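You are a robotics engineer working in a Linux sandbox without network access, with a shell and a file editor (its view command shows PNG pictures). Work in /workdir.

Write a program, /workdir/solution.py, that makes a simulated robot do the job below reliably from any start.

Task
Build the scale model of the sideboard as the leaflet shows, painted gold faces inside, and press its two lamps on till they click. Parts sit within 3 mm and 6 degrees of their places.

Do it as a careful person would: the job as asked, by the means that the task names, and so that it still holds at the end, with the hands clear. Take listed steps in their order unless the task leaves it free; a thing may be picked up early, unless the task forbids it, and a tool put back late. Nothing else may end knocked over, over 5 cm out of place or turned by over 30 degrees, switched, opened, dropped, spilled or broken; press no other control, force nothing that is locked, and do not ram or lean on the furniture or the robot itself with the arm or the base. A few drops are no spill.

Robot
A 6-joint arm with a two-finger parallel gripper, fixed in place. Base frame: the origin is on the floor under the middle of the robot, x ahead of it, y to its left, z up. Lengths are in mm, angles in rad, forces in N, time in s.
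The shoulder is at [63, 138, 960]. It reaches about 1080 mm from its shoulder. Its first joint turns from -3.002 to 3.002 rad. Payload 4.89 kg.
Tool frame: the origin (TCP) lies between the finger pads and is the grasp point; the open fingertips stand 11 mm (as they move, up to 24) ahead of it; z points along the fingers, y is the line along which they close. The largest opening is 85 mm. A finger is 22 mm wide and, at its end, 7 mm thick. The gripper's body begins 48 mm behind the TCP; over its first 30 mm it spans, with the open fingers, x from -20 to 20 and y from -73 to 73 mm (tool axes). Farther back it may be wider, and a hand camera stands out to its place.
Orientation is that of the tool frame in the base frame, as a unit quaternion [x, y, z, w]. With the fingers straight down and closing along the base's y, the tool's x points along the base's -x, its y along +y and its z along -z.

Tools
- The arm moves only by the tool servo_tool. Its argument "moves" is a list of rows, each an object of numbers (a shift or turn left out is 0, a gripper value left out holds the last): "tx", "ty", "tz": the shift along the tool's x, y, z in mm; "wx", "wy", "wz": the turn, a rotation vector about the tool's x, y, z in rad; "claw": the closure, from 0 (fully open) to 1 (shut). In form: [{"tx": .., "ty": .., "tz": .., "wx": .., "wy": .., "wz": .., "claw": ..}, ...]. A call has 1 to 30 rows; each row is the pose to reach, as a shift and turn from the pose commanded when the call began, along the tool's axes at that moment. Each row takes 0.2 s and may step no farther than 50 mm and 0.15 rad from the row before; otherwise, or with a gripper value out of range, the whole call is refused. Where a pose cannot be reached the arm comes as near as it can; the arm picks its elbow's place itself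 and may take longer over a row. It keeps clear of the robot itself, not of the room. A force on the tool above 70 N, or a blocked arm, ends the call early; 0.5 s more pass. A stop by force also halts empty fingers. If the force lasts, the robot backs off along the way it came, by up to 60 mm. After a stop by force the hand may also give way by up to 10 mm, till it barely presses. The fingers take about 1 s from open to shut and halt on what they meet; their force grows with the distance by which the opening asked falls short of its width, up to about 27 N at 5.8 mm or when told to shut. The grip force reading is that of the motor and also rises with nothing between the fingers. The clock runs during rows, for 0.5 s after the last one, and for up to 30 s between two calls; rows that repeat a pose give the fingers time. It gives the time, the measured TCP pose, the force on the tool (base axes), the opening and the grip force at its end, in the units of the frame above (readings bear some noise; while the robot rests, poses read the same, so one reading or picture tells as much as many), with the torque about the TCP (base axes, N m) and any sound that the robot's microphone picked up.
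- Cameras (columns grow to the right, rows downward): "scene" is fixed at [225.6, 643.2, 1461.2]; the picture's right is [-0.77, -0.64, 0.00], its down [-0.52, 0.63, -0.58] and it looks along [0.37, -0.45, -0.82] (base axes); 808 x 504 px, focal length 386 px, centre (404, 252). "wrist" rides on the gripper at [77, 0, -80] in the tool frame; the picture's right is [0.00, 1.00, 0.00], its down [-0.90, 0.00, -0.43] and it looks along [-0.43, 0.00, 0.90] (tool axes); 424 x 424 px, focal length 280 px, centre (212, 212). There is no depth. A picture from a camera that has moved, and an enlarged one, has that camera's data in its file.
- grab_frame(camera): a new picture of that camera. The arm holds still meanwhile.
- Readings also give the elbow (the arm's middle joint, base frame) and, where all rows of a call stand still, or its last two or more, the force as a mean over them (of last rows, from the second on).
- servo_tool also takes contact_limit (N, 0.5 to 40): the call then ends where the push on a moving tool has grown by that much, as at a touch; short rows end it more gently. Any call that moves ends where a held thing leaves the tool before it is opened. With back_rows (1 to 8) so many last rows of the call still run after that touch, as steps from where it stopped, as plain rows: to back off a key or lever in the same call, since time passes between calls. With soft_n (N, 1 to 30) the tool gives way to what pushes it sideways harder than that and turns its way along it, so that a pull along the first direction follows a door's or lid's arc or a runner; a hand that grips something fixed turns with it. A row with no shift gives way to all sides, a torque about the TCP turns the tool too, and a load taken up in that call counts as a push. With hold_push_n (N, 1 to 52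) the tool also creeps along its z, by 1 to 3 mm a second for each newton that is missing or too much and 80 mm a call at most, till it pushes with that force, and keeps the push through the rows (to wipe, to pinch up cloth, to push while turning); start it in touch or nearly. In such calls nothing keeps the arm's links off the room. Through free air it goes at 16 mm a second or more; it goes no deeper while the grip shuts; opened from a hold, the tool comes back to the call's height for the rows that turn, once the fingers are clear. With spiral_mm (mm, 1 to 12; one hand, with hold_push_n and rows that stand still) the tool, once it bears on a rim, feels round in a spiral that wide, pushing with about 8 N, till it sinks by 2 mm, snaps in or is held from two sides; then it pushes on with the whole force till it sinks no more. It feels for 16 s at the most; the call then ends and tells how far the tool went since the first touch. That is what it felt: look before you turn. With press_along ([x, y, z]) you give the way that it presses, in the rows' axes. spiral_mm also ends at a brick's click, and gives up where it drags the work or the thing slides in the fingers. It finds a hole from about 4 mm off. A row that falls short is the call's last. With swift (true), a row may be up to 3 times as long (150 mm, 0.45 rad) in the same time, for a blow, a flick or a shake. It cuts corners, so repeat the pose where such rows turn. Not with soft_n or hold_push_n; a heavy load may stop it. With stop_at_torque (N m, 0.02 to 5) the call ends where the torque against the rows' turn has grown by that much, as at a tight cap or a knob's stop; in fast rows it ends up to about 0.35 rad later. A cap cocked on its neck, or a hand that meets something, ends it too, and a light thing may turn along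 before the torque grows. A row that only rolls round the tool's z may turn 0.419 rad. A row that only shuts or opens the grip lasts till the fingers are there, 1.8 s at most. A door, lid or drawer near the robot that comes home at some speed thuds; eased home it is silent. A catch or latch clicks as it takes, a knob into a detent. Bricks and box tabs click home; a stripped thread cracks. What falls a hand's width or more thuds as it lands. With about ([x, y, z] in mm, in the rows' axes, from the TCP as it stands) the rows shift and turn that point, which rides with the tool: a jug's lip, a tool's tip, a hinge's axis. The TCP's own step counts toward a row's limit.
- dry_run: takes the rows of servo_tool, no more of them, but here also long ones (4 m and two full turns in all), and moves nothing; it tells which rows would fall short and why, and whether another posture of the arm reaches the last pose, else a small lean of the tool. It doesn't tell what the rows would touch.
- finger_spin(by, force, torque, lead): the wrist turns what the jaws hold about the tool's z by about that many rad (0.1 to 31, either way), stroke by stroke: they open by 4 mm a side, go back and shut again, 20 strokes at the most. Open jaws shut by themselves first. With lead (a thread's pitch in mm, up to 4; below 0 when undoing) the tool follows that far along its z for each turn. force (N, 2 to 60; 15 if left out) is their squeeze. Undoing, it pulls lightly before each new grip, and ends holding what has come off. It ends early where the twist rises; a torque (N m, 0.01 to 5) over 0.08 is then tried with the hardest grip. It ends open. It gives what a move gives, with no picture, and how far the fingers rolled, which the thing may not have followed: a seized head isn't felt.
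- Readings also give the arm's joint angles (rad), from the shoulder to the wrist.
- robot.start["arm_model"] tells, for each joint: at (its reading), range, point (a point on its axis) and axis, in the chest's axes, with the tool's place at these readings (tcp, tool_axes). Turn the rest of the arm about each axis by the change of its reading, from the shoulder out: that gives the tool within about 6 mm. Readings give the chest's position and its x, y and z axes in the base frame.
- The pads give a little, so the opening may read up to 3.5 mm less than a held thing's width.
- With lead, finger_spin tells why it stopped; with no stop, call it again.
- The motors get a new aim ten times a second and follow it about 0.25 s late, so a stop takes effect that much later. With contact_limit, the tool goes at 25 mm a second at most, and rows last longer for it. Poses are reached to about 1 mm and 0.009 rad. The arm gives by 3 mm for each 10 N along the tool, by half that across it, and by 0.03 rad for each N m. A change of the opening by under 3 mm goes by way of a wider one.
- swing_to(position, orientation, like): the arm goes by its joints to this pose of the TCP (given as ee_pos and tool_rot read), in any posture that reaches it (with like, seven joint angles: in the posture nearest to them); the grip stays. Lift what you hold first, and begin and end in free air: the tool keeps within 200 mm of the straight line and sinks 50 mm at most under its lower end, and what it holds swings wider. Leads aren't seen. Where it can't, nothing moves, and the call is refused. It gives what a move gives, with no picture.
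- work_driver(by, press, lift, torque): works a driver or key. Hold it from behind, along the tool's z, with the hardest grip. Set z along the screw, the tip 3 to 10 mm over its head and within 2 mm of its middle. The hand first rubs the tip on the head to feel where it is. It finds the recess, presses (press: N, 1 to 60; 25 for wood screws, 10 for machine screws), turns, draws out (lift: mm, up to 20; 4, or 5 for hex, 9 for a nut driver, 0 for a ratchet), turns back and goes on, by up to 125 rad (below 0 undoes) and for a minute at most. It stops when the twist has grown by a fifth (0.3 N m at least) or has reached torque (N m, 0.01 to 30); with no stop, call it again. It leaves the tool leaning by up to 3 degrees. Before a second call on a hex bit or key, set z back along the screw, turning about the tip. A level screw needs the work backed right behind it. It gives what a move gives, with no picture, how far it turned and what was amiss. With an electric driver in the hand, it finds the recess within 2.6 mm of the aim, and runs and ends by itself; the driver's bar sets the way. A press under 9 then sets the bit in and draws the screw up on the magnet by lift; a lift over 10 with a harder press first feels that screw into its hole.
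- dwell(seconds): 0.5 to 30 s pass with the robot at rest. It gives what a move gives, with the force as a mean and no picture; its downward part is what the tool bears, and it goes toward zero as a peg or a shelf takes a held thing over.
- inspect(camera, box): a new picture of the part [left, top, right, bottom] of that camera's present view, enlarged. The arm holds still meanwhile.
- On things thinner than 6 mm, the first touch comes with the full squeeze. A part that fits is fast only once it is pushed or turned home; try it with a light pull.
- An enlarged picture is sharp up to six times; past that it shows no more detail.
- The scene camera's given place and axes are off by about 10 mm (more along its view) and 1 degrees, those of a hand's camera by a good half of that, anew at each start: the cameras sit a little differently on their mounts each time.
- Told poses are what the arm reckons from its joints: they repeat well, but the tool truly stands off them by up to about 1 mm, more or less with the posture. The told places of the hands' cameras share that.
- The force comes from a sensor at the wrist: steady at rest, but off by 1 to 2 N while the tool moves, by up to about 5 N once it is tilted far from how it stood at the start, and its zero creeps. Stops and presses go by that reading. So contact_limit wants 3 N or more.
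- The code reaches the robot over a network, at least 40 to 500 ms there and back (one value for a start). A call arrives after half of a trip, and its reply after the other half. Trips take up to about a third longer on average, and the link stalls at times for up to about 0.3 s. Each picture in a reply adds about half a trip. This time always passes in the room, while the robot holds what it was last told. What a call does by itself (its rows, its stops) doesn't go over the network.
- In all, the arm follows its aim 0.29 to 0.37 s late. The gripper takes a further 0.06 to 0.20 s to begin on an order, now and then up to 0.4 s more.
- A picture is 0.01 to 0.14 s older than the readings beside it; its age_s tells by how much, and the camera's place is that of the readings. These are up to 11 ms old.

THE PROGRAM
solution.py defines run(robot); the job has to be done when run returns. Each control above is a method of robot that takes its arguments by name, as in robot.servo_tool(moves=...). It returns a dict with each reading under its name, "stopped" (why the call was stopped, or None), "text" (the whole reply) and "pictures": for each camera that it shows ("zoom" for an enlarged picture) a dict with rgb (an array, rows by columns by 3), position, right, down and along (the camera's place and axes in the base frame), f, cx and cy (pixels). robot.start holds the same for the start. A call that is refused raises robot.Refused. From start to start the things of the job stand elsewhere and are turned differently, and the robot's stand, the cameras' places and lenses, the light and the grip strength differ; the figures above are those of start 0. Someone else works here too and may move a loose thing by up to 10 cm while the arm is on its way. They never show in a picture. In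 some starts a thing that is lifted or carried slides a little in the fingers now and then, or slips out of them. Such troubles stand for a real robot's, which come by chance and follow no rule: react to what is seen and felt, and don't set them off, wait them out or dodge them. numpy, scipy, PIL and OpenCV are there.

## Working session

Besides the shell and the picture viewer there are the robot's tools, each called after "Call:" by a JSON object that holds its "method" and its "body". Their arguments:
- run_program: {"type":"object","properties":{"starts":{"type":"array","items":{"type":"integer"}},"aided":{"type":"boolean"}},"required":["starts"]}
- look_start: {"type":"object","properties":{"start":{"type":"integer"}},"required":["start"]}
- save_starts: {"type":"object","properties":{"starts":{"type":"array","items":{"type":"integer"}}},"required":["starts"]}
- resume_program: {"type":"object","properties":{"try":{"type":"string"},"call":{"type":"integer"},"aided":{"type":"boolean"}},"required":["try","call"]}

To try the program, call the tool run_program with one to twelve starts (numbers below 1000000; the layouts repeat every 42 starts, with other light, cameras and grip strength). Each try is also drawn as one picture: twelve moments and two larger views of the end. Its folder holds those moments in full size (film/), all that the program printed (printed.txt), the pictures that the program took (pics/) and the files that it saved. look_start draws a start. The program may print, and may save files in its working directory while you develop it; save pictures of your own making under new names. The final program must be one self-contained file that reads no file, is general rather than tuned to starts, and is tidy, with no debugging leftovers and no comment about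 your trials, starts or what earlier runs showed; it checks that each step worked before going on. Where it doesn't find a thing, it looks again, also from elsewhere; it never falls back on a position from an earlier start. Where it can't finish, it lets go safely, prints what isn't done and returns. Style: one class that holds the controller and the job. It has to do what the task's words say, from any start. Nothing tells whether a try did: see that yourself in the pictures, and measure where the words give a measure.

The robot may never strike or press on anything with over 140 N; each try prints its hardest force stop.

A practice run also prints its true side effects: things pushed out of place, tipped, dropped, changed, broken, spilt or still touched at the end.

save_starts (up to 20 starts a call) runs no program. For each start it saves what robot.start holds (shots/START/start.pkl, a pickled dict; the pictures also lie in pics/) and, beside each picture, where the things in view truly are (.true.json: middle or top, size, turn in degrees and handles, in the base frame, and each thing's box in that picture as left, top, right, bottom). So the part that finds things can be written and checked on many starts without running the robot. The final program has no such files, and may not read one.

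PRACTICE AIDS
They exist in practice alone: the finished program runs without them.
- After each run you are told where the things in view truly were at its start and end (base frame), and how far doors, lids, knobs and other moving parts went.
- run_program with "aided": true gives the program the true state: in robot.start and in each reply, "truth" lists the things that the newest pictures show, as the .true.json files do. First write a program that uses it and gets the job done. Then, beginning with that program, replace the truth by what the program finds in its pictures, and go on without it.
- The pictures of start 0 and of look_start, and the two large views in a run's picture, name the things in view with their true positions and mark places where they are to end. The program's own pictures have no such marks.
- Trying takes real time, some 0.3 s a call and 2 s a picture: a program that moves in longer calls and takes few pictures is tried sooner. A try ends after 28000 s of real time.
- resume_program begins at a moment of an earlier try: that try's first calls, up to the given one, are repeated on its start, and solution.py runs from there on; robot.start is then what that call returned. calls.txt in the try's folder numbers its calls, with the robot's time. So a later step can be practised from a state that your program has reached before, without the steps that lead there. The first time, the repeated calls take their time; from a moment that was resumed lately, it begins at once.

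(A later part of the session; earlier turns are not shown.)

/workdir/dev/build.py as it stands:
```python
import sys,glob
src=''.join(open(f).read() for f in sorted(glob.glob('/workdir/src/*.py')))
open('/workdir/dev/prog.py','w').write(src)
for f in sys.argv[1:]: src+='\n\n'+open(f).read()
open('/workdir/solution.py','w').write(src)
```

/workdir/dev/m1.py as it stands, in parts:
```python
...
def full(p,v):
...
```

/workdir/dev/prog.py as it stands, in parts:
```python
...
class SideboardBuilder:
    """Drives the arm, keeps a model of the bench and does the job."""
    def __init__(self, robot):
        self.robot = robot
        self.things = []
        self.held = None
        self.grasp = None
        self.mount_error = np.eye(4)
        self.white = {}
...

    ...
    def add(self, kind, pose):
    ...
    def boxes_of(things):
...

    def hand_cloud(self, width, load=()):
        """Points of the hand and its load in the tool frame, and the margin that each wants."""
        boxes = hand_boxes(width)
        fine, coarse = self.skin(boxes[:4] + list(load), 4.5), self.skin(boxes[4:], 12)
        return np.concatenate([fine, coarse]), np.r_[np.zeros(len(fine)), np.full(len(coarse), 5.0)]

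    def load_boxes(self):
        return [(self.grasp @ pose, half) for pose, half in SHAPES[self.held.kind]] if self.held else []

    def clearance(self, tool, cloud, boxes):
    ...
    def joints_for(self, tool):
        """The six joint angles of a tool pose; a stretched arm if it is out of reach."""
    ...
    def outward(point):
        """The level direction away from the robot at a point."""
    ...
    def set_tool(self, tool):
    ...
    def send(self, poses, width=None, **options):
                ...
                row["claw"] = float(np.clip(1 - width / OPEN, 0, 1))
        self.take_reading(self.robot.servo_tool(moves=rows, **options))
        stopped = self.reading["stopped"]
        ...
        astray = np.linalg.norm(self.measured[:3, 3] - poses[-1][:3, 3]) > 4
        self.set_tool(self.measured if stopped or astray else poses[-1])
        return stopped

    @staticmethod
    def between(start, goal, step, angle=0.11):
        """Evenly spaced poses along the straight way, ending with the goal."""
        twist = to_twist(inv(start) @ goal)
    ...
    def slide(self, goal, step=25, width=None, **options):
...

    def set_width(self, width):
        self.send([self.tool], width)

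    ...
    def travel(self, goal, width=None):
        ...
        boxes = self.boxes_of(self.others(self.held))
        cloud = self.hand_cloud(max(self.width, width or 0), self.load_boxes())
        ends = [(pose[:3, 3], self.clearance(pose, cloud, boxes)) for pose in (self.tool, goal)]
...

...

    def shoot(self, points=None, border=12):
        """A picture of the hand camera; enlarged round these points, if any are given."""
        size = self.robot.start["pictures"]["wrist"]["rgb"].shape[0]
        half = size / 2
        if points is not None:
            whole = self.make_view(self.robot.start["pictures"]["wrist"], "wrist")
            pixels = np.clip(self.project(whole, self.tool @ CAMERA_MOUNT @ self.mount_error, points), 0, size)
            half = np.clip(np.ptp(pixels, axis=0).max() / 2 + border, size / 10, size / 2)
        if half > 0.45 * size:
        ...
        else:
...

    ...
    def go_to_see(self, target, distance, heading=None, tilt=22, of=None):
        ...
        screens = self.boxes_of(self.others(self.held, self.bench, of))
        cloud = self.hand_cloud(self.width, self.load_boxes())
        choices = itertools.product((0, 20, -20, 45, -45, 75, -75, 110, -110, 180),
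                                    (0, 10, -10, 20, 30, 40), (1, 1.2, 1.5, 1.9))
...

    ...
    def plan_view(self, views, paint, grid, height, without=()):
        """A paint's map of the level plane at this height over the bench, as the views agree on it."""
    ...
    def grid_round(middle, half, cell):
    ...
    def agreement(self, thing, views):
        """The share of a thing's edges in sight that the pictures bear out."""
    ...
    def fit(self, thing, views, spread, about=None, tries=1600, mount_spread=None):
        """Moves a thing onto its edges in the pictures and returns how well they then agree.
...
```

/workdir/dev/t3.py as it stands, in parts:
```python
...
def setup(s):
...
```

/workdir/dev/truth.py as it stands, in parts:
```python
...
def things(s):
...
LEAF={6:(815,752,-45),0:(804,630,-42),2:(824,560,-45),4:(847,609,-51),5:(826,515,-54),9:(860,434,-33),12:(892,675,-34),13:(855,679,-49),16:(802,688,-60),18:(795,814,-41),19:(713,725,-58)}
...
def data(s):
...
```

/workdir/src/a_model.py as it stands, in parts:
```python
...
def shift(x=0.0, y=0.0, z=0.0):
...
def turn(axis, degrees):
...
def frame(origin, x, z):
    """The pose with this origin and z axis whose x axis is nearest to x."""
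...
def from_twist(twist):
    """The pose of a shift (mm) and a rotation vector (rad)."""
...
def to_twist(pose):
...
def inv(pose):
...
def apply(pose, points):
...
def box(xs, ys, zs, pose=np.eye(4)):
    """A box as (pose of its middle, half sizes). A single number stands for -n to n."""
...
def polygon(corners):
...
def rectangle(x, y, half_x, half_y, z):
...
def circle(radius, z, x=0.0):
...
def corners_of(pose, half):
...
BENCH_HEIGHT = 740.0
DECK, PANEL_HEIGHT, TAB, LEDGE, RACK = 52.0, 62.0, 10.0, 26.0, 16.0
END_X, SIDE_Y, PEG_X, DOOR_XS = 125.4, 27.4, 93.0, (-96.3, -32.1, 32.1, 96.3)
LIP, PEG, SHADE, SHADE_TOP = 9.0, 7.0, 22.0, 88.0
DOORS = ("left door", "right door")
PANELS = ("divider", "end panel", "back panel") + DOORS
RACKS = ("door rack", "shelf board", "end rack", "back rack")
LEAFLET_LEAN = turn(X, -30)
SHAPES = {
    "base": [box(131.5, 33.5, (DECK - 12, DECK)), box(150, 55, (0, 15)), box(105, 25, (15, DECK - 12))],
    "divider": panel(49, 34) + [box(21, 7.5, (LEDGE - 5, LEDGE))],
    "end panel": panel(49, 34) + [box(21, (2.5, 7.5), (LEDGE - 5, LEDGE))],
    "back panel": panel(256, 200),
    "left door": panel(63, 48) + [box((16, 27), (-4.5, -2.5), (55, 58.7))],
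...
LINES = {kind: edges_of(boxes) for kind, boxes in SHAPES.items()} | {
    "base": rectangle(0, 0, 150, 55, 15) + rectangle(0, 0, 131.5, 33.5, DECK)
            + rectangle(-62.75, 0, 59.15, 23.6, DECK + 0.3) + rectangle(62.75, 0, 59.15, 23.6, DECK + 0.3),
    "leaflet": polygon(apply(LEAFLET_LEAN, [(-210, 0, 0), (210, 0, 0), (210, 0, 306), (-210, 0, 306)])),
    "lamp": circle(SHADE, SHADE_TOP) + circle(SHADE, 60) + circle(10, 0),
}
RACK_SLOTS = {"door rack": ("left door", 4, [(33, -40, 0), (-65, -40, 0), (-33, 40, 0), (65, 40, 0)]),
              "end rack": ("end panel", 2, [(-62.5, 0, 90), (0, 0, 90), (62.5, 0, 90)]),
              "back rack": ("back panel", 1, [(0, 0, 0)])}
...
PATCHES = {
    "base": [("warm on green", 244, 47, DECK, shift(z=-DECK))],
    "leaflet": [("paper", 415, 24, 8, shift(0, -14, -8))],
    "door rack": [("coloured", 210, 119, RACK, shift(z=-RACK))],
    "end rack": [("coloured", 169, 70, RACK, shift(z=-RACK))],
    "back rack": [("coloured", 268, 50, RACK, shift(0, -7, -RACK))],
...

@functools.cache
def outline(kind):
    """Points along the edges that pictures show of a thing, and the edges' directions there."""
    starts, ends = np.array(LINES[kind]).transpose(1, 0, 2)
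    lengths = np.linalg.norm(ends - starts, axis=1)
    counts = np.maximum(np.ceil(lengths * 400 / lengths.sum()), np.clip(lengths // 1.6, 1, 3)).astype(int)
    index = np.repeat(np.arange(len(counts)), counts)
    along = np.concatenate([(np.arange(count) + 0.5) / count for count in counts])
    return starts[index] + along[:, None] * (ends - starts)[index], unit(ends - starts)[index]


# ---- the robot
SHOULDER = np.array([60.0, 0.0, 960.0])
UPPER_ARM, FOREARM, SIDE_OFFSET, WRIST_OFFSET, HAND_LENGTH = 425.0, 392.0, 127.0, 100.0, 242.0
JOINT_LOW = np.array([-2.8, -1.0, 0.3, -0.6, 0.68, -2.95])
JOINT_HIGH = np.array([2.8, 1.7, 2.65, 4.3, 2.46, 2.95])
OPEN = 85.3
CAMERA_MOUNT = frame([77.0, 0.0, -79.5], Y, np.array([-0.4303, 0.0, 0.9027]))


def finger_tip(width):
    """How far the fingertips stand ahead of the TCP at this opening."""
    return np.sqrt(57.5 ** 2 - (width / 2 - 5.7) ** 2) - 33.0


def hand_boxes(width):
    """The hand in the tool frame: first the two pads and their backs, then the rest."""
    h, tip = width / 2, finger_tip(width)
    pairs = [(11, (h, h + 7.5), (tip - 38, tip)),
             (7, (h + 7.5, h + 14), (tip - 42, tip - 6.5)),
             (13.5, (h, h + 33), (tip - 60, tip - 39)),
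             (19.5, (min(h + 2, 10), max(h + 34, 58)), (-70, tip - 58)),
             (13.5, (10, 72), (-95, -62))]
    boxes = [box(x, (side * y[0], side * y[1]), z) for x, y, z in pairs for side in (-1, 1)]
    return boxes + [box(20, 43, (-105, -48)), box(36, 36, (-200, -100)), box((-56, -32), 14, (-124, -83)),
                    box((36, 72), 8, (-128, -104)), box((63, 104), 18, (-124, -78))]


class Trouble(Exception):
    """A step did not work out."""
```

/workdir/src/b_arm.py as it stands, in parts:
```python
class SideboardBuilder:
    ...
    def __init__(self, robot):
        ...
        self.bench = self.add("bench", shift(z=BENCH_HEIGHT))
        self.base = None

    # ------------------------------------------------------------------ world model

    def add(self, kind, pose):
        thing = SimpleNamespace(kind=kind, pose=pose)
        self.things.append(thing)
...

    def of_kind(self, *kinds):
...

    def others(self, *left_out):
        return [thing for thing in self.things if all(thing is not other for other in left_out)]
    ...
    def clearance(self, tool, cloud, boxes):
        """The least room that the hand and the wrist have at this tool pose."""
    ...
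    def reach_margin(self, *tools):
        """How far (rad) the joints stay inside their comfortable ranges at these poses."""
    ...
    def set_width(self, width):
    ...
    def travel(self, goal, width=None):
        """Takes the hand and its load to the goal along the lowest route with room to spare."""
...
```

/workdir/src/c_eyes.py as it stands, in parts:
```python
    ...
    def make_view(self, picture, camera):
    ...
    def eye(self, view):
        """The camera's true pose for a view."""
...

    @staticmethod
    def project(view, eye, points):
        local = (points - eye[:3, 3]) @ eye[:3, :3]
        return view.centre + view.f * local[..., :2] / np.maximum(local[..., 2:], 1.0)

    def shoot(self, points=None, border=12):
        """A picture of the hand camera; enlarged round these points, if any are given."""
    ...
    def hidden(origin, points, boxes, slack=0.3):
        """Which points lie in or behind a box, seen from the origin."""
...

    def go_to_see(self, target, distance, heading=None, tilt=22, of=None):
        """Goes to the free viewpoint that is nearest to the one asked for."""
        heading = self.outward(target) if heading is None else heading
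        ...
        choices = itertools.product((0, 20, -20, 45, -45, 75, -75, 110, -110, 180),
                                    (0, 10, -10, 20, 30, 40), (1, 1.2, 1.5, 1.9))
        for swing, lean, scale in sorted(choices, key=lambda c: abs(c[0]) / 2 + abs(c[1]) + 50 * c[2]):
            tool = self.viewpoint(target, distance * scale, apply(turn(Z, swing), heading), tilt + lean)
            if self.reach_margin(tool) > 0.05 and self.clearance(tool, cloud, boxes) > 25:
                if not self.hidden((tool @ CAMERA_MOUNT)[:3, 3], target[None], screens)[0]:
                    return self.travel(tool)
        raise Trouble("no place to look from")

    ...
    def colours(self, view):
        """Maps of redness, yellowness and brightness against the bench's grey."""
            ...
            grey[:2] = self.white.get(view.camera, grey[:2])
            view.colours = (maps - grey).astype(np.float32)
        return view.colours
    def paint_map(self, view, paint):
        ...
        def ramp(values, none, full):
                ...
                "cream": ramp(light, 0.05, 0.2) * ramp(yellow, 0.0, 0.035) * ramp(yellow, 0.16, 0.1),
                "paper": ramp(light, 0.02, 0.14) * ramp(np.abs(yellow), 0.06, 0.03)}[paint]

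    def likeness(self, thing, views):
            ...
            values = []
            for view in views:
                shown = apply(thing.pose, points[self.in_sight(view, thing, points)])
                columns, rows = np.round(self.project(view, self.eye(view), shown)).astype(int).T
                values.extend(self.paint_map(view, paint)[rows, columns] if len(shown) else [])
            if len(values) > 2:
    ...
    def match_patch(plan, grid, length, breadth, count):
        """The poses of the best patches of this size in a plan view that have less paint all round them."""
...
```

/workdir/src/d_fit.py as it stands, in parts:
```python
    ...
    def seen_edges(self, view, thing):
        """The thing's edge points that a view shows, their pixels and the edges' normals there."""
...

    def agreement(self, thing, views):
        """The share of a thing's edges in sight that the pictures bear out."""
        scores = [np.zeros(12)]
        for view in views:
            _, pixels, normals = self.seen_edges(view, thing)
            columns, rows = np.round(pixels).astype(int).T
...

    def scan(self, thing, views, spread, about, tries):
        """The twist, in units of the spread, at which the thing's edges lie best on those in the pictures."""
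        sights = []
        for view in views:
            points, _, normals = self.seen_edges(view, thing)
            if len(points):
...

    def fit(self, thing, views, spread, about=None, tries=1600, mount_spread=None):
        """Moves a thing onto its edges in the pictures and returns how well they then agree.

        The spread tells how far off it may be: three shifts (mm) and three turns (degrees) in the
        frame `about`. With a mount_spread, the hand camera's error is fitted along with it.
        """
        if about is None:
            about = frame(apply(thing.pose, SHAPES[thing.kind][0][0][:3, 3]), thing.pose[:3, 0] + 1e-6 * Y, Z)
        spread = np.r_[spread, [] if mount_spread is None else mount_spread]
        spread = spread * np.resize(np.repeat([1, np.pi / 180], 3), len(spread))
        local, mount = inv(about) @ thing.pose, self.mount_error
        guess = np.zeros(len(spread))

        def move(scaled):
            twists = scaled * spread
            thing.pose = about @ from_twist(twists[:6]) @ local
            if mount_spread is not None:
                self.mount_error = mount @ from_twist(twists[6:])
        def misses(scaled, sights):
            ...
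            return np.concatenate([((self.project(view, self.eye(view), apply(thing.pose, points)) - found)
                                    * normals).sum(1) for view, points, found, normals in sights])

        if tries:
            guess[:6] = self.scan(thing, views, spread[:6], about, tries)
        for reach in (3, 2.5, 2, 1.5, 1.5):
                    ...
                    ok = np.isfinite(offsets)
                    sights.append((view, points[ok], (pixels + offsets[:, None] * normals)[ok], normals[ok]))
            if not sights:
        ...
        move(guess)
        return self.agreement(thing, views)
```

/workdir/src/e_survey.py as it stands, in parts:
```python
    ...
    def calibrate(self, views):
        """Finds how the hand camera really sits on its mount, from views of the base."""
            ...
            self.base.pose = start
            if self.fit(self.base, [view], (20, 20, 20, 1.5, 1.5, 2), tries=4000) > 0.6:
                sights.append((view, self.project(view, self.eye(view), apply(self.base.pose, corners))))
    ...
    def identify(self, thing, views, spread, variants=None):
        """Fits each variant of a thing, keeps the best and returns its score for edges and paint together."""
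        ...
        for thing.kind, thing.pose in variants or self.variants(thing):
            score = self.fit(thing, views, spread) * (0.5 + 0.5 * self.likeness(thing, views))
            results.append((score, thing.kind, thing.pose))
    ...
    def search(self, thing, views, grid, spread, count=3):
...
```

```bash
cd /workdir; sed -i '/("paper", 415, 24/d' src/a_model.py
cat >> src/e_survey.py <<'EOF'
    def find_leaflet(self, views, grid):
        """The leaflet's foot is the long straight side that the largest patch of paper turns to the robot."""
        paper = (self.plan_view(views, "paper", grid, 5, [self.base]) > 0.6).astype(np.uint8)
        _, labels, stats, _ = cv2.connectedComponentsWithStats(cv2.morphologyEx(paper, cv2.MORPH_CLOSE, np.ones((7, 7))))
        if len(stats) < 2:
            return
        patch = labels == 1 + np.argmax(stats[1:, cv2.CC_STAT_AREA])
        points = np.column_stack([grid[0][patch], grid[1][patch], np.full(patch.sum(), self.bench.pose[2, 3])])
        feet = []
        for yaw in range(-45, 46, 2):
            axes = frame(np.zeros(3), np.cross(self.outward(points.mean(0)), Z), Z) @ turn(Z, yaw)
            x, y, z = apply(inv(axes), points).T
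            front = np.percentile(y, 0.5)
            foot = x[y < front + 30]
            feet.append((len(foot), axes @ shift((foot.min() + foot.max()) / 2, front, z[0])))
        leaflet = self.add("leaflet", max(feet, key=lambda foot: foot[0])[1])
        self.fit(leaflet, views, (35, 20, 1, 1, 0.5, 5), tries=4000)

EOF
python3 dev/build.py; cd dev; cat > t9.py <<'EOF'
from t3 import *
for s in sorted(truth.LEAF):
    d,b=setup(s); views=d['high']
    g=b.grid_round(b.base.pose[:3,3],560,4)
    x,y,yaw=truth.LEAF[s]; L=shift(x,y,0)@turn(Z,yaw)@shift(0,-92,0)
    b.find_leaflet(views,g); t=b.things[-1]; T=inv(L)@t.pose
    print(s,round(b.agreement(t,views),2),T[:2,3],np.degrees(to_twist(T)[3:]))
    res=[]
    for lean,ln in itertools.product((25,26,27,28,30),(290,297,304)):
        LINES['leaflet']=polygon(apply(turn(X,-lean), [(-210, 0, 0), (210, 0, 0), (210, 0, ln), (-210, 0, ln)])); outline.cache_clear()
        sh=SHAPES['leaflet']; SHAPES['leaflet']=[box(1,1,1)]; p=t.pose
        res.append((round(b.fit(t,views,(4,10,.1,.01,.01,1),tries=800),2),lean,ln)); t.pose=p; SHAPES['leaflet']=sh
    print('    ',sorted(res)[-3:])
    LINES['leaflet']=polygon(apply(turn(X,-30), [(-210, 0, 0), (210, 0, 0), (210, 0, 306), (-210, 0, 306)])); outline.cache_clear()
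EOF
python3 t9.py
```

```text
0 0.24 [-95.75   1.76] [ 0.08  0.22 -2.65]
     [(0.38, 27, 304), (0.38, 28, 304), (0.38, 30, 304)]
2 0.83 [ 1.21 -1.11] [0.07 0.81 1.42]
     [(0.79, 27, 304), (0.85, 28, 304), (0.89, 30, 304)]
4 0.89 [1.88 0.14] [ 0.64 -0.77 -1.03]
     [(0.82, 27, 304), (0.86, 28, 304), (0.93, 30, 304)]
5 0.57 [ 1.32 -7.22] [-0.08 -0.07  0.06]
     [(0.85, 27, 304), (0.85, 30, 304), (0.9, 28, 304)]
6 0.67 [-0.02 -6.36] [0.04 0.02 0.1 ]
     [(0.8, 28, 297), (0.81, 30, 304), (0.87, 28, 304)]
9 0.81 [ 1.6  -2.28] [-0.71  0.9   1.02]
     [(0.76, 30, 297), (0.79, 28, 304), (0.85, 30, 304)]
12 0.56 [-1.84 -4.89] [ 0.25 -0.02 -0.43]
     [(0.79, 27, 304), (0.82, 30, 304), (0.84, 28, 304)]
13 0.64 [ 1.09 -7.  ] [-0.1   0.03  0.08]
     [(0.79, 27, 304), (0.83, 30, 304), (0.86, 28, 304)]
16 0.62 [ 1.14 -6.67] [0.16 0.03 0.01]
     [(0.81, 28, 297), (0.84, 30, 304), (0.89, 28, 304)]
18 0.61 [ 1.59 -6.56] [0.05 0.07 0.22]
     [(0.79, 28, 297), (0.84, 28, 304), (0.84, 30, 304)]
19 0.56 [ 0.41 -5.55] [ 0.02  0.05 -0.27]
     [(0.82, 27, 304), (0.83, 30, 304), (0.89, 28, 304)]
```

```bash
cd /workdir; python3 - <<'EOF'
p='src/a_model.py'
s=open(p).read()
s=s.replace("turn(X, -30)","turn(X, -28)").replace("306","301")
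open(p,'w').write(s)
p='src/e_survey.py'
s=open(p).read()
s=s.replace('''            feet.append((len(foot), axes @ shift((foot.min() + foot.max()) / 2, front, z[0])))
        leaflet = self.add("leaflet", max(feet, key=lambda foot: foot[0])[1])
        self.fit(leaflet, views, (35, 20, 1, 1, 0.5, 5), tries=4000)
''','''            feet.append((len(foot), [axes @ shift(middle, front, z[0]) for middle in (foot.min() + 210, foot.max() - 210)]))
        guesses = [("leaflet", pose) for _, poses in sorted(feet, key=lambda foot: -foot[0])[:3] for pose in poses]
        self.identify(self.add(*guesses[0]), views, (30, 20, 1, 1, 0.5, 5), guesses)
''')
open(p,'w').write(s)
EOF
python3 dev/build.py; cd dev; head -8 t9.py > t9b.py; python3 t9b.py
```

```text
0 0.66 [-1.11  4.29] [-0.04  0.81  2.62]
2 0.96 [ 1.84 -4.44] [-1.46 -0.09  0.26]
4 0.97 [ 0.57 -3.76] [-1.42 -0.   -0.17]
5 0.96 [ 1.37 -3.49] [-1.4  -0.11 -0.04]
6 0.93 [ 0.03 -2.53] [-1.46  0.01  0.17]
9 0.95 [ 2.23 -3.84] [-1.57 -0.09  0.29]
12 0.96 [-1.81 -2.57] [-1.62 -0.02 -0.39]
13 0.92 [ 1.2  -3.07] [-1.26 -0.05 -0.05]
16 0.96 [ 1.12 -3.59] [-1.59  0.03 -0.01]
18 0.95 [ 1.68 -3.52] [-1.56  0.01  0.19]
19 0.98 [ 0.38 -3.03] [-1.81  0.07 -0.29]
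```

```bash
cd /workdir
python3 - <<'EOF'
p='src/a_model.py'
s=open(p).read()
s=s.replace("turn(X, -28)","turn(X, -29.5)").replace("301","303")
s=s.replace('''            + rectangle(-62.75, 0, 59.15, 23.6, DECK + 0.3) + rectangle(62.75, 0, 59.15, 23.6, DECK + 0.3),''','''            + rectangle(-62.75, 0, 59.15, 23.6, DECK + 0.3) + rectangle(62.75, 0, 59.15, 23.6, DECK + 0.3),''')
s=s.replace('''

@functools.cache
def outline''','''# The leaflet's steps: each part and its place on the base, whose front is to -y.
STEPS = [("divider", shift(0, 0, DECK) @ turn(Z, 90))]
STEPS += [("end panel", shift(side * END_X, 0, DECK) @ turn(Z, side * 90)) for side in (-1, 1)]
STEPS += [("shelf", shift(side * END_X / 2, 0, DECK + LEDGE)) for side in (-1, 1)]
STEPS += [("back panel", shift(0, SIDE_Y, DECK) @ turn(Z, 180))]
STEPS += [(kind, shift(x, -SIDE_Y, DECK)) for first, kind in enumerate(DOORS) for x in DOOR_XS[first::2]]
STEPS += [("top", shift(0, 0, DECK + PANEL_HEIGHT))]
STEPS += [("lamp", shift(x, 0, DECK + PANEL_HEIGHT + 5)) for x in (PEG_X, -PEG_X)]
# The turns about its upright axis that leave a part as it was.
SPINS = {"divider": (0, 180), "shelf": (0, 180), "top": (0, 180), "lamp": tuple(range(0, 360, 45))}


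@functools.cache
def outline''')
s=s.replace('''

class Trouble''','''

@functools.cache
def holds(kind):
    """The ways to grip a part: its width there, the tool's pose in the part's frame, and a cost."""
    def middle(width, point, across, lean, aside=0.0):
        pose = frame(point, np.cross(across, -Z), -Z) @ shift(aside) @ turn(Y, lean)
        return SimpleNamespace(width=width, pose=pose @ shift(z=11 - finger_tip(width)), cost=abs(lean) / 8)

    def corner(width, point, across, lean, inward, cost):
        pose = frame(point, np.cross(across, -Z), -Z) @ turn(Y, lean)
        aside = -11 * np.sign(round(pose[:3, 0] @ inward, 6))
        return SimpleNamespace(width=width, pose=pose @ shift(aside, 0, -finger_tip(width)), cost=cost)

    ways, signs = [], (1, -1)
    if kind in PANELS:
        ways += [middle(5, (PANEL_HEIGHT - 11) * Z, side * Y, lean, 42 * (kind == "back panel"))
                 for side in signs for lean in (0, 9, -9, 18, -18, 27, -27)]
    if kind in PANELS and kind != "back panel":
        for side, way, lean, height, past in itertools.product(signs, signs, (38, 44, 50, 57, 65, 78, 90, 105, 120),
                                                               (36, 48, 24), (2.5, 0.8, -0.8)):
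            inward = side * way * Y
            ways.append(corner(2 * SHAPES[kind][0][1][0], (2.5 + past) * inward + height * Z, side * X, way * lean,
                               inward, 6 + abs(height - 36) / 10 - 0.7 * past))
    if kind == "shelf":
        ways += [corner(45, [x, 0, -past], side * Y, lean, -Z, abs(lean) / 8 + abs(x) / 10 - 0.5 * past)
                 for side in signs for lean in (0, 12, -12, 22, -22) for x in (0, 20, -20) for past in (4, -0.8)]
    if kind == "top":
        ways += [corner(60, [-side * x, 0, 0.8], side * Y, 0, -Z, (40 - x) / 10) for side in signs for x in (40, 0)]
    if kind == "lamp":
        ways += [middle(2 * SHADE, (SHADE_TOP - 14) * Z, apply(turn(Z, spin), Y), lean)
                 for spin in range(0, 360, 15) for lean in (0, 12, -12, 25, -25, 45, -45, 60, -60, 90, -90)]
    return sorted(ways, key=lambda way: way.cost)


class Trouble''')
open(p,'w').write(s)

p='src/d_fit.py'
s=open(p).read()
s=s.replace('''    def agreement(self, thing, views):
        """The share of a thing's edges in sight that the pictures bear out."""
        scores = [np.zeros(12)]
        for view in views:
''','''    def agreement(self, things, views):
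        """The share of these things' edges in sight that the pictures bear out."""
        scores = [np.zeros(12)]
        for view, thing in itertools.product(views, things):
''')
s=s.replace('''    def scan(self, thing, views, spread, about, tries):
        """The twist, in units of the spread, at which the thing's edges lie best on those in the pictures."""
        sights = []
        for view in views:
''','''    def scan(self, things, views, spread, about, tries):
        """The twist, in units of the spread, at which the things' edges lie best on those in the pictures."""
        sights = []
        for view, thing in itertools.product(views, things):
''')
s=s.replace('''    def fit(self, thing, views, spread, about=None, tries=1600, mount_spread=None):
        """Moves a thing onto its edges in the pictures and returns how well they then agree.

        The spread tells how far off it may be: three shifts (mm) and three turns (degrees) in the
        frame `about`. With a mount_spread, the hand camera's error is fitted along with it.
        """
        if about is None:
            about = frame(apply(thing.pose, SHAPES[thing.kind][0][0][:3, 3]), thing.pose[:3, 0] + 1e-6 * Y, Z)
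''','''    def fit(self, things, views, spread, about=None, tries=1600, mount_spread=None):
        """Moves things as one onto their edges in the pictures and returns how well they then agree.

        The spread tells how far off they may be: three shifts (mm) and three turns (degrees) in the
        frame `about`. With a mount_spread, the hand camera's error is fitted along with them.
        """
        if about is None:
            about = frame(self.middle(things[0]), things[0].pose[:3, 0] + 1e-6 * Y, Z)
''')
s=s.replace('''        local, mount = inv(about) @ thing.pose, self.mount_error
''','''        starts, mount = [inv(about) @ thing.pose for thing in things], self.mount_error
''')
s=s.replace('''            thing.pose = about @ from_twist(twists[:6]) @ local
''','''            moved = about @ from_twist(twists[:6])
            for thing, start in zip(things, starts):
                thing.pose = moved @ start
''')
s=s.replace("for view, points, found, normals in sights])","for view, thing, points, found, normals in sights])")
s=s.replace("self.scan(thing, views","self.scan(things, views")
s=s.replace('''            for view in views:
                points, pixels, normals = self.seen_edges(view, thing)
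                if len(points):
                    offsets''','''            for view, thing in itertools.product(views, things):
                points, pixels, normals = self.seen_edges(view, thing)
                if len(points):
                    offsets''')
s=s.replace("sights.append((view, points[ok], (pixels","sights.append((view, thing, points[ok], (pixels")
s=s.replace("return self.agreement(thing, views)","return self.agreement(things, views)")
open(p,'w').write(s)

p='src/e_survey.py'
s=open(p).read()
s=s.replace("self.fit(self.base,","self.fit([self.base],").replace("self.fit(thing,","self.fit([thing],")
open(p,'w').write(s)

p='src/b_arm.py'
s=open(p).read()
s=s.replace('''    def others(self''','''    @staticmethod
    def middle(thing):
        return apply(thing.pose, SHAPES[thing.kind][0][0][:3, 3])

    def others(self''')
s=s.replace('''        self.base = None
''','''        self.base = None
        self.built = []
        self.slots = []
        self.bare_spots = []
''')
open(p,'w').write(s)
p='src/c_eyes.py'
s=open(p).read()
s=s.replace('''"paper": ramp(light''','''"bare": ramp(np.abs(light), 0.35, 0.25) * ramp(np.hypot(red, yellow), 0.04, 0.025),
                "paper": ramp(light''')
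open(p,'w').write(s)
EOF
cat >> src/e_survey.py <<'EOF'
    def look_down(self, target, heading=None, tilt=10):
        """A wide picture from high above the bench."""
        self.go_to_see(target, 435 / np.cos(np.radians(tilt)), heading, tilt, floor=320)
        return self.shoot()

    def find_base(self):
        """Finds the base from high above: first where the fixed camera suggests, then all along the bench."""
        scene = self.make_view(self.robot.start["pictures"]["scene"], "scene")
        grid = self.grid_round(SHOULDER + 200 * X, 900, 5)
        paint, length, breadth, height, _ = PATCHES["base"][0]
        hints = self.match_patch(self.plan_view([scene], paint, grid, height), grid, length, breadth, 2)
        places = [hint[:3, 3] for hint in hints] + [apply(turn(Z, yaw), 700 * X) for yaw in (0, 30, 60, -30, 90, -60)]
        base = SimpleNamespace(kind="base", pose=np.eye(4))
        for place in places:
            place = np.r_[place[:2], BENCH_HEIGHT]
            try:
                view = self.look_down(place)
            except Trouble:
                continue
            if self.search(base, [view], self.grid_round(place, 330, 4), (15, 15, 15, 0.01, 0.01, 4)) > 0.7:
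                self.base = self.add("base", base.pose)
                return view
        raise Trouble("the base is not to be seen")

    def survey(self):
        """Finds the base, calibrates the hand camera on it and maps the rest of the bench."""
        self.bench.pose = shift(z=BENCH_HEIGHT - 20)
        self.set_width(OPEN)
        views = [self.find_base()]
        origin, close = self.base.pose, []
        for swing, tilt in ((0, 8), (85, 28), (85, -2), (0, 45), (-85, -2), (-85, 28)):
            self.go_to_see(self.middle(self.base), 260, apply(turn(Z, swing), origin[:3, 1]), tilt, self.base, floor=170)
            close.append(self.shoot())
        self.calibrate(close)
        self.built = [self.base]
        origin = self.base.pose
        for x, y, tilt in ((280, -20, 10), (280, 220, 32), (0, 220, 32), (-320, 220, 32), (-320, -20, 10)):
            views.append(self.look_down(apply(origin, [x, y, 0]), origin[:3, 1], tilt))
        self.white["wrist"] = np.median([view.grey[:2] for view in views if self.colours(view) is not None], axis=0)
        grid = self.grid_round(origin[:3, 3], 580, 4)
        self.find_leaflet(views, grid)
        for kind in RACKS:
            if self.search(self.add(kind, np.eye(4)), views, grid, (12, 12, 1, 0.1, 0.1, 5)) < 0.45:
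                self.things.pop()
        for rack in self.of_kind(*RACK_SLOTS):
            self.read_rack(rack, views + close)
        for kind in ("shelf", "top", "lamp", "divider", "end panel", "back panel") + DOORS:
            while len(self.of_kind(kind)) < sum(step == kind for step, _ in STEPS):
                part = self.add(kind, shift(z=-1000))
                part.sure = self.search(part, views, grid, self.spread(kind, True)) > 0.55 and kind not in PANELS
        bare = np.nan_to_num(self.plan_view(views, "bare", grid, 0)).astype(np.float32)
        free = cv2.blur(bare, (27, 27))[::8, ::8] > 0.96
        self.bare_spots = [np.array([x, y, origin[2, 3]]) for x, y in zip(*(g[::8, ::8][free] for g in grid))]

    @staticmethod
    def spread(kind, resting):
        """How far a part may be from a rough guess: resting level on something, or lying any old how."""
        if resting and kind not in PANELS:
            return 10, 10, 1.5, 1, 1, 0.1 if kind == "lamp" else 7
        return 10, 10, 9, 10, 7, 10

    def read_rack(self, rack, views):
        """Finds which panels stand in a rack's slots, and which way round."""
        kind, count, places = RACK_SLOTS[rack.kind]
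        self.go_to_see(self.middle(rack) + 35 * Z, 250, self.base.pose[:3, 1], 45, rack)
        views = [self.shoot()] + (views if kind not in DOORS else [])
        slots = [rack.pose @ shift(x, y, RACK) @ turn(Z, yaw) for x, y, yaw in places]
        panels = [self.add(kind, slot) for slot in slots]
        scores = [self.identify(part, views, (5, 3, 0.3, 0.3, 0.3, 2)) for part in panels]
        for rank, index in enumerate(np.argsort(scores)[::-1]):
            if rank < count and scores[index] > 0.35:
                panels[index].sure = True
                slots[index] = panels[index].pose
            else:
                self.things = self.others(panels[index])
        self.slots += [(rack, slot) for slot in slots]

EOF
python3 - <<'EOF'
p='/workdir/src/c_eyes.py'
s=open(p).read()
s=s.replace('''    def go_to_see(self, target, distance, heading=None, tilt=22, of=None):
        """Goes to the free viewpoint that is nearest to the one asked for."""''','''    def go_to_see(self, target, distance, heading=None, tilt=22, of=None, floor=0):
        """Goes to the free viewpoint nearest to the one asked for, at least `floor` over the bench."""''')
s=s.replace('''            if self.reach_margin(tool) > 0.05 and self.clearance(tool, cloud, boxes) > 25:
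                if not self.hidden((tool @ CAMERA_MOUNT)[:3, 3], target[None], screens)[0]:
                    return self.travel(tool)
''','''            if (tool[2, 3] > BENCH_HEIGHT + floor and self.reach_margin(tool) > 0.05
                    and not self.hidden((tool @ CAMERA_MOUNT)[:3, 3], target[None], screens, 2)[0]
                    and self.clearance(tool, cloud, boxes) > 25):
                return self.travel(tool)
''')
s=s.replace("(0, 10, -10, 20, 30, 40)","(0, 10, -10, -20, 20, 30, 40)")
s=s.replace('''            view.colours = (maps - grey)''','''            view.grey, view.colours = grey, (maps - grey)''')
open(p,'w').write(s)
p='/workdir/src/b_arm.py'
s=open(p).read()
s=s.replace("thing = SimpleNamespace(kind=kind, pose=pose)","thing = SimpleNamespace(kind=kind, pose=pose, sure=False)")
open(p,'w').write(s)
EOF
grep -n "def fit\|def scan" -A3 src/d_fit.py | head -5
```

```text
67:    def scan(self, things, views, spread, about, tries):
68-        """The twist, in units of the spread, at which the things' edges lie best on those in the pictures."""
69-        sights = []
70-        for view, thing in itertools.product(views, things):
--
```

```bash
cd /workdir; python3 - <<'EOF'
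p='src/a_model.py'
s=open(p).read()
s=s.replace('''# The turns about its upright''','''# The way by which a part comes in, as poses from its place; the first is where the hand takes aim.
FROM_OUTSIDE = [shift(0, -8, TAB + 4), shift(0, -0.6, TAB + 4)]
ENTRIES = {"divider": [shift(z=TAB + 5)], "end panel": [shift(z=TAB + 5)], "back panel": FROM_OUTSIDE,
           "left door": FROM_OUTSIDE, "right door": FROM_OUTSIDE, "top": [shift(z=LIP + 5)], "lamp": [shift(z=PEG + 4)],
           "shelf": [shift(z=z) @ turn(Y, tilt) for z, tilt in ((60, 18), (23, 18), (16.5, 12), (10, 6), (4, 0))]}
# The turns about its upright''')
s=s.replace("OPEN = 85.3\n","OPEN, SPARE_WIDTH, STAND_OFF = 85.3, 12.0, 42.0\n")
open(p,'w').write(s)
p='src/c_eyes.py'
s=open(p).read()
s=s.replace("cloud = self.hand_cloud(self.width, self.load_boxes())\n        choices","cloud = self.hand_cloud(OPEN)\n        choices")
s=s.replace("return self.travel(tool)","return self.travel(tool, OPEN)")
s=s.replace('''    def shoot(self, points=None, border=12):
        """A picture of the hand camera; enlarged round these points, if any are given."""''','''    def shoot(self, thing=None, border=15):
        """A picture of the hand camera; enlarged round a thing and a border (mm) about it, if one is given."""''')
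s=s.replace('''        if points is not None:
''','''        if thing is not None:
            points = np.concatenate([corners_of(pose, half + border) for pose, half in self.boxes_of([thing])])
''')
s=s.replace("np.ptp(pixels, axis=0).max() / 2 + border","np.ptp(pixels, axis=0).max() / 2")
open(p,'w').write(s)
p='src/b_arm.py'
s=open(p).read()
s=s.replace('''    def hand_cloud(self, width, load=()):
        """Points of the hand and its load in the tool frame, and the margin that each wants."""
        boxes = hand_boxes(width)
        fine, coarse = self.skin(boxes[:4] + list(load), 4.5), self.skin(boxes[4:], 12)
        return np.concatenate([fine, coarse]), np.r_[np.zeros(len(fine)), np.full(len(coarse), 5.0)]

    def load_boxes(self):
        return [(self.grasp @ pose, half) for pose, half in SHAPES[self.held.kind]] if self.held else []
''','''    @functools.cache
    def hand_cloud(self, width):
        """Points of the hand in the tool frame, and the margin that each wants."""
        boxes = hand_boxes(width)
        fine, coarse = self.skin(boxes[:4], 4.5), self.skin(boxes[4:], 12)
        return np.concatenate([fine, coarse]), np.r_[np.zeros(len(fine)), np.full(len(coarse), 5.0)]

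    def loaded_cloud(self, width):
        points, margins = self.hand_cloud(round(width))
        if not self.held:
            return points, margins
        load = apply(self.grasp, self.skin(SHAPES[self.held.kind], 5))
        return np.concatenate([points, load]), np.r_[margins, np.zeros(len(load))]
''')
s=s.replace("cloud = self.hand_cloud(max(self.width, width or 0), self.load_boxes())","cloud = self.loaded_cloud(max(self.width, width or 0))")
s=s.replace('''        self.set_tool(self.measured if stopped or astray else poses[-1])
        return stopped
''','''        self.set_tool(self.measured if stopped or astray else poses[-1])
        if self.held and width is None and self.width < self.hold.width - 3.5:
            self.held.sure, self.held = False, None
            raise Trouble("the part slipped out of the fingers")
        return stopped
''')
s=s.replace('''    def set_width(self''','''    def feel(self, goal, limit):
        """Slides to the goal in the arm's own smallest steps (1 mm, half a degree) and stops at a touch."""
        steps = np.repeat([1, np.radians(0.5)], 3)
        twist = np.round(to_twist(inv(self.tool) @ goal) / steps) * steps
        return self.slide(self.tool @ from_twist(twist), 5, contact_limit=limit) if twist.any() else None

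    def set_width(self''')
s=s.replace("        self.grasp = None\n","        self.hold = None\n        self.grasp = None\n")
open(p,'w').write(s)
EOF
cat > src/f_job.py <<'EOF'
    # ------------------------------------------------------------------ finding a part again

    def study(self, part):
        """Looks closely from two sides at where a part is thought to be; tells whether it is there."""
        views, target = [], self.middle(part)
        distance = 170 + SHAPES[part.kind][0][1][0]
        for swing, tilt in ((-50, 25), (50, 25)):
            self.go_to_see(target, distance, apply(turn(Z, swing), self.outward(target)), tilt, part)
            views.append(self.shoot(part, 25))
        part.sure = self.identify(part, views, self.spread(part.kind, False)) > 0.45
        return part.sure

    def locate(self, part):
        """Finds a part: where it was last seen, then round there, then all over the bench."""
        origin, kind, last = self.base.pose, part.kind, part.pose
        rounds = [[apply(origin, [x, y, 0]) for x in xs] for y, xs in ((-40, (-320, 0, 280)), (190, (250, 0, -250)))]
        if last[2, 3] > 0:
            if self.study(part):
                return
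            rounds.insert(0, [np.r_[last[:2, 3], origin[2, 3]]])
        for places in rounds:
            views = []
            for place in places:
                self.go_to_see(place, 340, tilt=5, floor=200)
                views.append(self.shoot())
            grid = self.grid_round(np.mean(places, axis=0), 100 + 160 * len(places), 4)
            part.kind, part.pose = kind, last
            if self.search(part, views, grid, self.spread(kind, False), 4) > 0.2 and self.study(part):
                return
        part.kind, part.pose = kind, last
        raise Trouble(f"the {kind} is not to be found")

    # ------------------------------------------------------------------ planning a move

    def room(self, part, pose, hold, entries=()):
        """The least room for the hand that grips a part at this pose, opens there and comes by these entries."""
        tool = pose @ hold.pose
        opened = [tool @ shift(z=-STAND_OFF * share) for share in (1, 0.6, 0.3, 0)]
        shut = [tool, shift(z=35) @ tool] + [pose @ entry @ hold.pose for entry in entries]
        points, margins = self.hand_cloud(hold.width)
        if (apply(tool, points)[:, 2] - margins).min() < self.bench.pose[2, 3] + 0.5 or self.reach_margin(*opened, *shut) < 0:
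            return -np.inf
        boxes, least = self.boxes_of(self.others(part, self.bench)), np.inf
        for tools, width in ((opened, hold.width + SPARE_WIDTH), (shut, hold.width)):
            for probe in tools:
                least = min(least, self.clearance(probe, self.hand_cloud(width), boxes))
                if least < 0.5:
                    return -np.inf
        return least

    def usable_holds(self, part, pose):
        """The holds that can take a part from this pose, each with the room that it has."""
        rooms = [(hold, self.room(part, pose, hold)) for hold in holds(part.kind) if (pose @ hold.pose)[2, 2] < -0.45]
        return [(hold, room) for hold, room in rooms if room > 0]

    def best_move(self, part, usable, targets):
        """The best pair of a hold and a target, each target being (things, pose from the first, entries)."""
        best, best_worth = None, -np.inf
        for (hold, room), target in itertools.product(usable, targets):
            things, place, entries = target
            pose = things[0].pose @ place
            tools = part.pose @ hold.pose, pose @ hold.pose
            if min(room, 6) - hold.cost <= best_worth or tools[1][2, 2] > -0.3:
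                continue
            strain = 6 * max(0, 0.3 - self.reach_margin(*tools)) + 0.3 * abs(self.joints_for(tools[1])[5])
            if min(room, 6) - hold.cost - strain > best_worth:
                worth = min(room, 6, self.room(part, pose, hold, entries)) - hold.cost - strain
                if worth > best_worth:
                    best, best_worth = (hold, target), worth
        return best

    def stands(self, part):
        """Places where a panel can be stood upright to get a new grip on it."""
        free = [(rack, slot) for rack, slot in self.slots if part.kind in DOORS and rack.kind == "door rack"
                and all(np.linalg.norm(other.pose[:3, 3] - slot[:3, 3]) > 25 for other in self.others(part, rack))]
        return [([rack], inv(rack.pose) @ slot @ turn(Z, spin), [shift(z=TAB + 5)]) for rack, slot in free for spin in (0, 180)]

    def rests(self, part):
        """Places on the bare bench where a part can be laid down, the roomiest and nearest first."""
        spots, skin = np.array(self.bare_spots), self.skin(SHAPES[part.kind], 6)
        boxes = self.boxes_of(self.others(part, self.bench))
        room = self.distance(spots + 10 * Z, boxes, 110.0)
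        order = np.argsort(0.1 * np.linalg.norm(spots - self.base.pose[:3, 3], axis=1) - room)
        rest = np.eye(4) if part.pose[2, 2] > 0.7 and part.kind not in PANELS else part.pose.copy()
        rest[:3, 3] = 0
        rest = shift(*-apply(rest, SHAPES[part.kind][0][0][:3, 3]) * [1, 1, 0]) @ rest
        rest = shift(z=-apply(rest, skin)[:, 2].min()) @ rest
        for spot, yaw in itertools.product(spots[order[:60:4]], range(0, 360, 30)):
            pose = shift(*spot) @ turn(Z, yaw) @ rest
            if self.distance(apply(pose, skin), boxes).min() > 20:
                yield [self.bench], inv(self.bench.pose) @ pose, [inv(pose) @ shift(z=12) @ pose]

    def plan(self, part, seat):
        """How to get a part to its seat: straight there, or first to a place that allows a better grip."""
        seats = [(self.built, seat @ turn(Z, spin), ENTRIES[part.kind]) for spin in SPINS.get(part.kind, (0,))]
        usable = [(self.hold, 6)] if self.held else self.usable_holds(part, part.pose)
        move = self.best_move(part, usable, seats) or self.best_move(part, usable, self.stands(part))
        if move or not usable:
            return move
        for target in self.rests(part):
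            move = self.best_move(part, usable, [target])
            laid = self.bench.pose @ target[1]
            if move and self.best_move(part, self.usable_holds(part, laid), seats + self.stands(part)):
                return move
        return None

    # ------------------------------------------------------------------ taking and placing

    def take(self, part, hold):
        """Goes over a part, looks whether it is still there, grips it and lifts it."""
        self.travel(part.pose @ hold.pose @ shift(z=-STAND_OFF), hold.width + SPARE_WIDTH)
        seen_at = part.pose
        if self.fit([part], [self.shoot(part)], (4, 4, 0.5, 0.5, 0.5, 0.1 if part.kind == "lamp" else 3)) < 0.4:
            part.pose, part.sure = seen_at, False
            raise Trouble(f"the {part.kind} is no longer where it was")
        goal = part.pose @ hold.pose
        self.slide(goal @ shift(z=12 - STAND_OFF))
        self.feel(goal, 6)
        if np.linalg.norm(self.tool[:3, 3] - goal[:3, 3]) < 3.5:
            self.set_width(0)
        if abs(self.width - hold.width) > 3:
            part.sure = False
            self.let_go(hold)
            raise Trouble(f"the fingers missed the {part.kind}")
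        self.held, self.hold = part, hold
        self.square_grasp(inv(self.tool) @ part.pose)
        if self.feel(shift(z=35) @ self.tool, 15):
            raise Trouble(f"the {part.kind} is caught")

    def square_grasp(self, grasp):
        """Sets the held part's pose in the tool frame, squarely between the pads."""
        twist = to_twist(grasp @ self.hold.pose) * [1, 0, 1, 0, 1, 0]
        self.grasp = from_twist(twist) @ inv(self.hold.pose)
        self.set_tool(self.tool)

    def take_aim(self, things, slip):
        """Measures the held part and what it is to go on in one picture; it may have slipped by `slip` mm."""
        self.square_grasp(self.grasp)
        view = self.shoot(self.held, 20)
        if things[0] is not self.bench:
            self.fit(things, [view], (2, 2, 0.1, 0.01, 0.01, 0.3))
        score = self.fit([self.held], [view], (slip, 1, slip, 0.7, 1.5 * slip, 0.7), about=self.tool, tries=3200)
        self.grasp = inv(self.tool) @ self.held.pose
        return score

    def let_go(self, hold):
        self.held = None
        self.set_width(hold.width + SPARE_WIDTH)
        self.feel(self.tool @ shift(z=-STAND_OFF), 12)

    def push_home(self, part, goal):
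        """Lowers the held part till it bears; returns how high it then stands over its place."""
        for _ in range(3):
            before = part.pose[2, 3]
            self.feel(shift(z=-5) @ goal @ inv(self.grasp), 10)
            if part.pose[2, 3] - goal[2, 3] < 1.5 or before - part.pose[2, 3] < 1:
                break
        return part.pose[2, 3] - goal[2, 3]

    def press_on(self, part, goal):
        """Presses the held lamp down on its peg; tells whether it clicked."""
        if self.push_home(part, goal) > PEG - 1.5:
            return False
        self.feel(shift(z=-12) @ goal @ inv(self.grasp), 30)
        return "click" in self.reading["text"]

    def put(self, part, target):
        """Carries the held part to a target, feels it in and lets go."""
        things, place, entries = target

        def tool_at(entry):
            return things[0].pose @ place @ entry @ inv(self.grasp)

        self.travel(shift(z=25) @ tool_at(entries[0]))
        self.take_aim(things, 8)
        for aside in ((0, 0), (0.8, 0), (-0.8, 0), (0, -1), (0, 1)):
            if self.feel(tool_at(entries[0]), 8):
                raise Trouble(f"something is in the way of the {part.kind}")
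            self.take_aim(things, 3)
            path = [self.tool]
            for entry in entries:
                path.append(tool_at(shift(*aside) @ entry))
                if self.feel(path[-1], 10):
                    break
            else:
                goal = things[0].pose @ place @ shift(*aside) @ shift(*entries[-1][:2, 3] / 2 * (things[0] is not self.bench))
                if self.press_on(part, goal) if part.kind == "lamp" else self.push_home(part, goal) < 3:
                    return self.let_go(self.hold)
            for pose in reversed(path):
                self.feel(pose, 15)
        raise Trouble(f"the {part.kind} does not go in")

    def is_seated(self, part, seat):
        """Looks at a part on the model; tells whether it sits in its place."""
        heading = apply(turn(Z, 55 * (part.kind in ("divider", "end panel"))), self.base.pose[:3, 1])
        self.go_to_see(self.middle(part), 170 + SHAPES[part.kind][0][1][0], heading, 42, part)
        view = self.shoot(part, 25)
        self.fit([thing for thing in self.built if thing is not part], [view], (2, 2, 0.1, 0.01, 0.01, 0.3))
        goal = part.pose = self.base.pose @ seat
        part.sure = self.fit([part], [view], (1.5, 1.5, 8, 3, 3, 0.1 if part.kind == "lamp" else 2), tries=3200) > 0.4
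        error = to_twist(inv(goal) @ part.pose)
        return part.sure and np.linalg.norm(error[:3]) < 2.2 and np.degrees(np.linalg.norm(error[3:])) < 4

    # ------------------------------------------------------------------ the job

    def mount(self, kind, seat):
        """One step of the leaflet."""
        loose = [part for part in self.of_kind(kind) if all(part is not done for done in self.built)]
        part = min(loose, key=lambda part: np.linalg.norm(part.pose[:3, 3] - apply(self.base.pose, seat[:3, 3])))
        for _ in range(8):
            try:
                if not self.held and not part.sure:
                    self.locate(part)
                move = self.plan(part, seat)
                if move is None:
                    part.sure = False
                    raise Trouble(f"no way to grip the {kind}")
                hold, target = move
                if not self.held:
                    self.take(part, hold)
                self.put(part, target)
                if target[0] is not self.built:
                    part.sure = False
                elif self.is_seated(part, target[1]):
                    self.built.append(part)
                    return
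            except Trouble as trouble:
                print(f"{trouble}; trying again")
                self.feel(shift(z=30) @ self.tool, 15)
        raise Trouble(f"the {kind} could not be put in its place")

    def run(self):
        try:
            self.survey()
            for kind, seat in STEPS:
                self.mount(kind, seat)
            print("The sideboard is built.")
        except Trouble as trouble:
            print(f"Stopped: {trouble}. Not done:", ", ".join(kind for kind, _ in STEPS[max(len(self.built) - 1, 0):]))


def run(robot):
    SideboardBuilder(robot).run()
EOF
cat > dev/h_dbg.py <<'EOF'
import pickle,time,traceback
np.set_printoptions(precision=1,suppress=True,linewidth=170)
B=SideboardBuilder
def _ov(b,view,things,label):
    S=2;im=cv2.resize(np.clip(view.rgb[...,::-1],0,255).astype(np.uint8),None,fx=S,fy=S,interpolation=cv2.INTER_CUBIC)
    for t in things:
        if t.kind=='bench': continue
        _,px,_=b.seen_edges(view,t)
        for x,y in (px+0.5)*S-0.5: cv2.circle(im,(int(x*16),int(y*16)),14,(255,0,255) if t is things[0] else (255,255,0),-1,cv2.LINE_AA,4)
    cv2.putText(im,label,(4,24),cv2.FONT_HERSHEY_SIMPLEX,0.8,(0,255,255),2,cv2.LINE_AA); return im
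def tw(T): t=to_twist(T); t[3:]=np.degrees(t[3:]); return t
def state(b): return dict(things=[(t.kind,t.pose.copy(),getattr(t,'sure',0)) for t in b.things],mount=b.mount_error,white=dict(b.white),tool=b.tool,grasp=b.grasp,hold=b.hold,bias=b.reading_bias,
    held=[i for i,t in enumerate(b.things) if t is b.held],built=[[i for i,t in enumerate(b.things) if t is q][0] for q in b.built],slots=[(r.kind,s) for r,s in b.slots],bare=b.bare_spots,call=NC[0])
NC=[0]; LOG=[]; NV=[0]
class Rob:
    def __init__(s,r): s._r=r; s.start=r.start; s.Refused=r.Refused
    def __getattr__(s,n):
        f=getattr(s._r,n)
        def g(**k):
            NC[0]+=1; r=f(**k)
            if n=='servo_tool' and (r['stopped'] or 'ound' in r['text'] or 'hear' in r['text']): print(f'    #{NC[0]} lim={k.get("contact_limit")} stopped={str(r["stopped"])[:90]} F={np.array(r["force"])} w={r["width"]}',{k:v for k,v in r.items() if 'sound' in k})
            return r
        return g
_shoot=B.shoot
def shoot(b,*a,**k):
    v=_shoot(b,*a,**k); NV[0]+=1; v.n=NV[0]; b.last=v
    LOG.append(dict(n=v.n,view=SimpleNamespace(rgb=v.rgb.astype(np.uint8),told=v.told,camera=v.camera,width=v.width,f=v.f,centre=v.centre),state=state(b))); return v
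B.shoot=shoot
def snap(b,name,first=None):
    th=([first] if first else [])+b.others(first); cv2.imwrite(f'v{b.last.n:03}_{name.replace(" ","")}.jpg',_ov(b,b.last,th,f'{b.last.n} {name}'))
def rel(b,t): T=inv(b.base.pose)@t.pose; return np.r_[T[:3,3],np.degrees(np.arctan2(T[1,0],T[0,0])),np.degrees(np.arccos(np.clip(T[2,2],-1,1)))]
def wrap(name,after):
    f=getattr(B,name)
    def g(b,*a,**k):
        pre=(b.base.pose.copy() if b.base else None); r=f(b,*a,**k); after(b,r,pre,*a); return r
    setattr(B,name,g)
_fit=B.fit
def fit(b,things,views,*a,**k):
    r=_fit(b,things,views,*a,**k); b.scores=(getattr(b,'scores',[])+[round(r,2)])[-2:]
    if traceback.extract_stack()[-2].name=='take': print(f'  pre v{b.last.n} {r:.2f}',rel(b,things[0])); snap(b,'pre '+things[0].kind,things[0])
    return r
B.fit=fit
wrap('survey',lambda b,r,pre:(print('mount',tw(b.mount_error),'base',b.base.pose[:3,3],len(b.bare_spots)),[print(' ',t.kind,rel(b,t),t.sure) for t in b.things[2:] if t.kind not in RACKS]))
wrap('read_rack',lambda b,r,pre,rack,v:snap(b,rack.kind))
wrap('study',lambda b,r,pre,p:(print(f'  study v{b.last.n} {p.kind} {r} {b.scores}',rel(b,p)),snap(b,'study '+p.kind,p)))
wrap('take_aim',lambda b,r,pre,th,slip:(print(f'  aim v{b.last.n} #{NC[0]} {b.scores} grasp',tw(b.grasp@b.hold.pose),'base',tw(inv(pre)@b.base.pose)[[0,1,5]]),snap(b,'aim '+b.held.kind,b.held)))
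wrap('push_home',lambda b,r,pre,p,g:print(f'  home #{NC[0]} {r:.1f}',tw(inv(g)@p.pose),'F',np.array(b.reading['force'])))
wrap('press_on',lambda b,r,pre,p,g:print(f'  press {r}',tw(inv(g)@p.pose),b.reading['text'][:400]))
wrap('is_seated',lambda b,r,pre,p,seat:(print(f'  seated v{b.last.n} {r} {b.scores}',tw(inv(b.base.pose@seat)@p.pose),'t',b.reading['t']),snap(b,'check '+p.kind,p)))
wrap('plan',lambda b,r,pre,p,seat:print(f'{p.kind} #{NC[0]}',None if r is None else (r[0].width,tw(r[0].pose)[:3],(p.pose@r[0].pose)[2,2].round(2),round(r[0].cost,1),r[1][0][0].kind)))
def run(robot):
    b=B(Rob(robot)); t=time.process_time()
    try: b.run()
    except Exception: traceback.print_exc(file=__import__('sys').stdout)
    print('cpu',round(time.process_time()-t),'calls',NC[0],'pics',NV[0])
    pickle.dump(dict(log=LOG,start=robot.start,end=state(b)),open('log.pkl','wb'))
EOF
python3 dev/build.py dev/h_dbg.py; python3 -m pyflakes dev/prog.py 2>/dev/null | head; python3 -c "
import sys; sys.path.insert(0,'dev'); import prog; print({k:len(prog.holds(k)) for k in prog.ENTRIES})"
```

```text
{'divider': 338, 'end panel': 338, 'back panel': 14, 'left door': 338, 'right door': 338, 'top': 4, 'lamp': 264, 'shelf': 60}
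```

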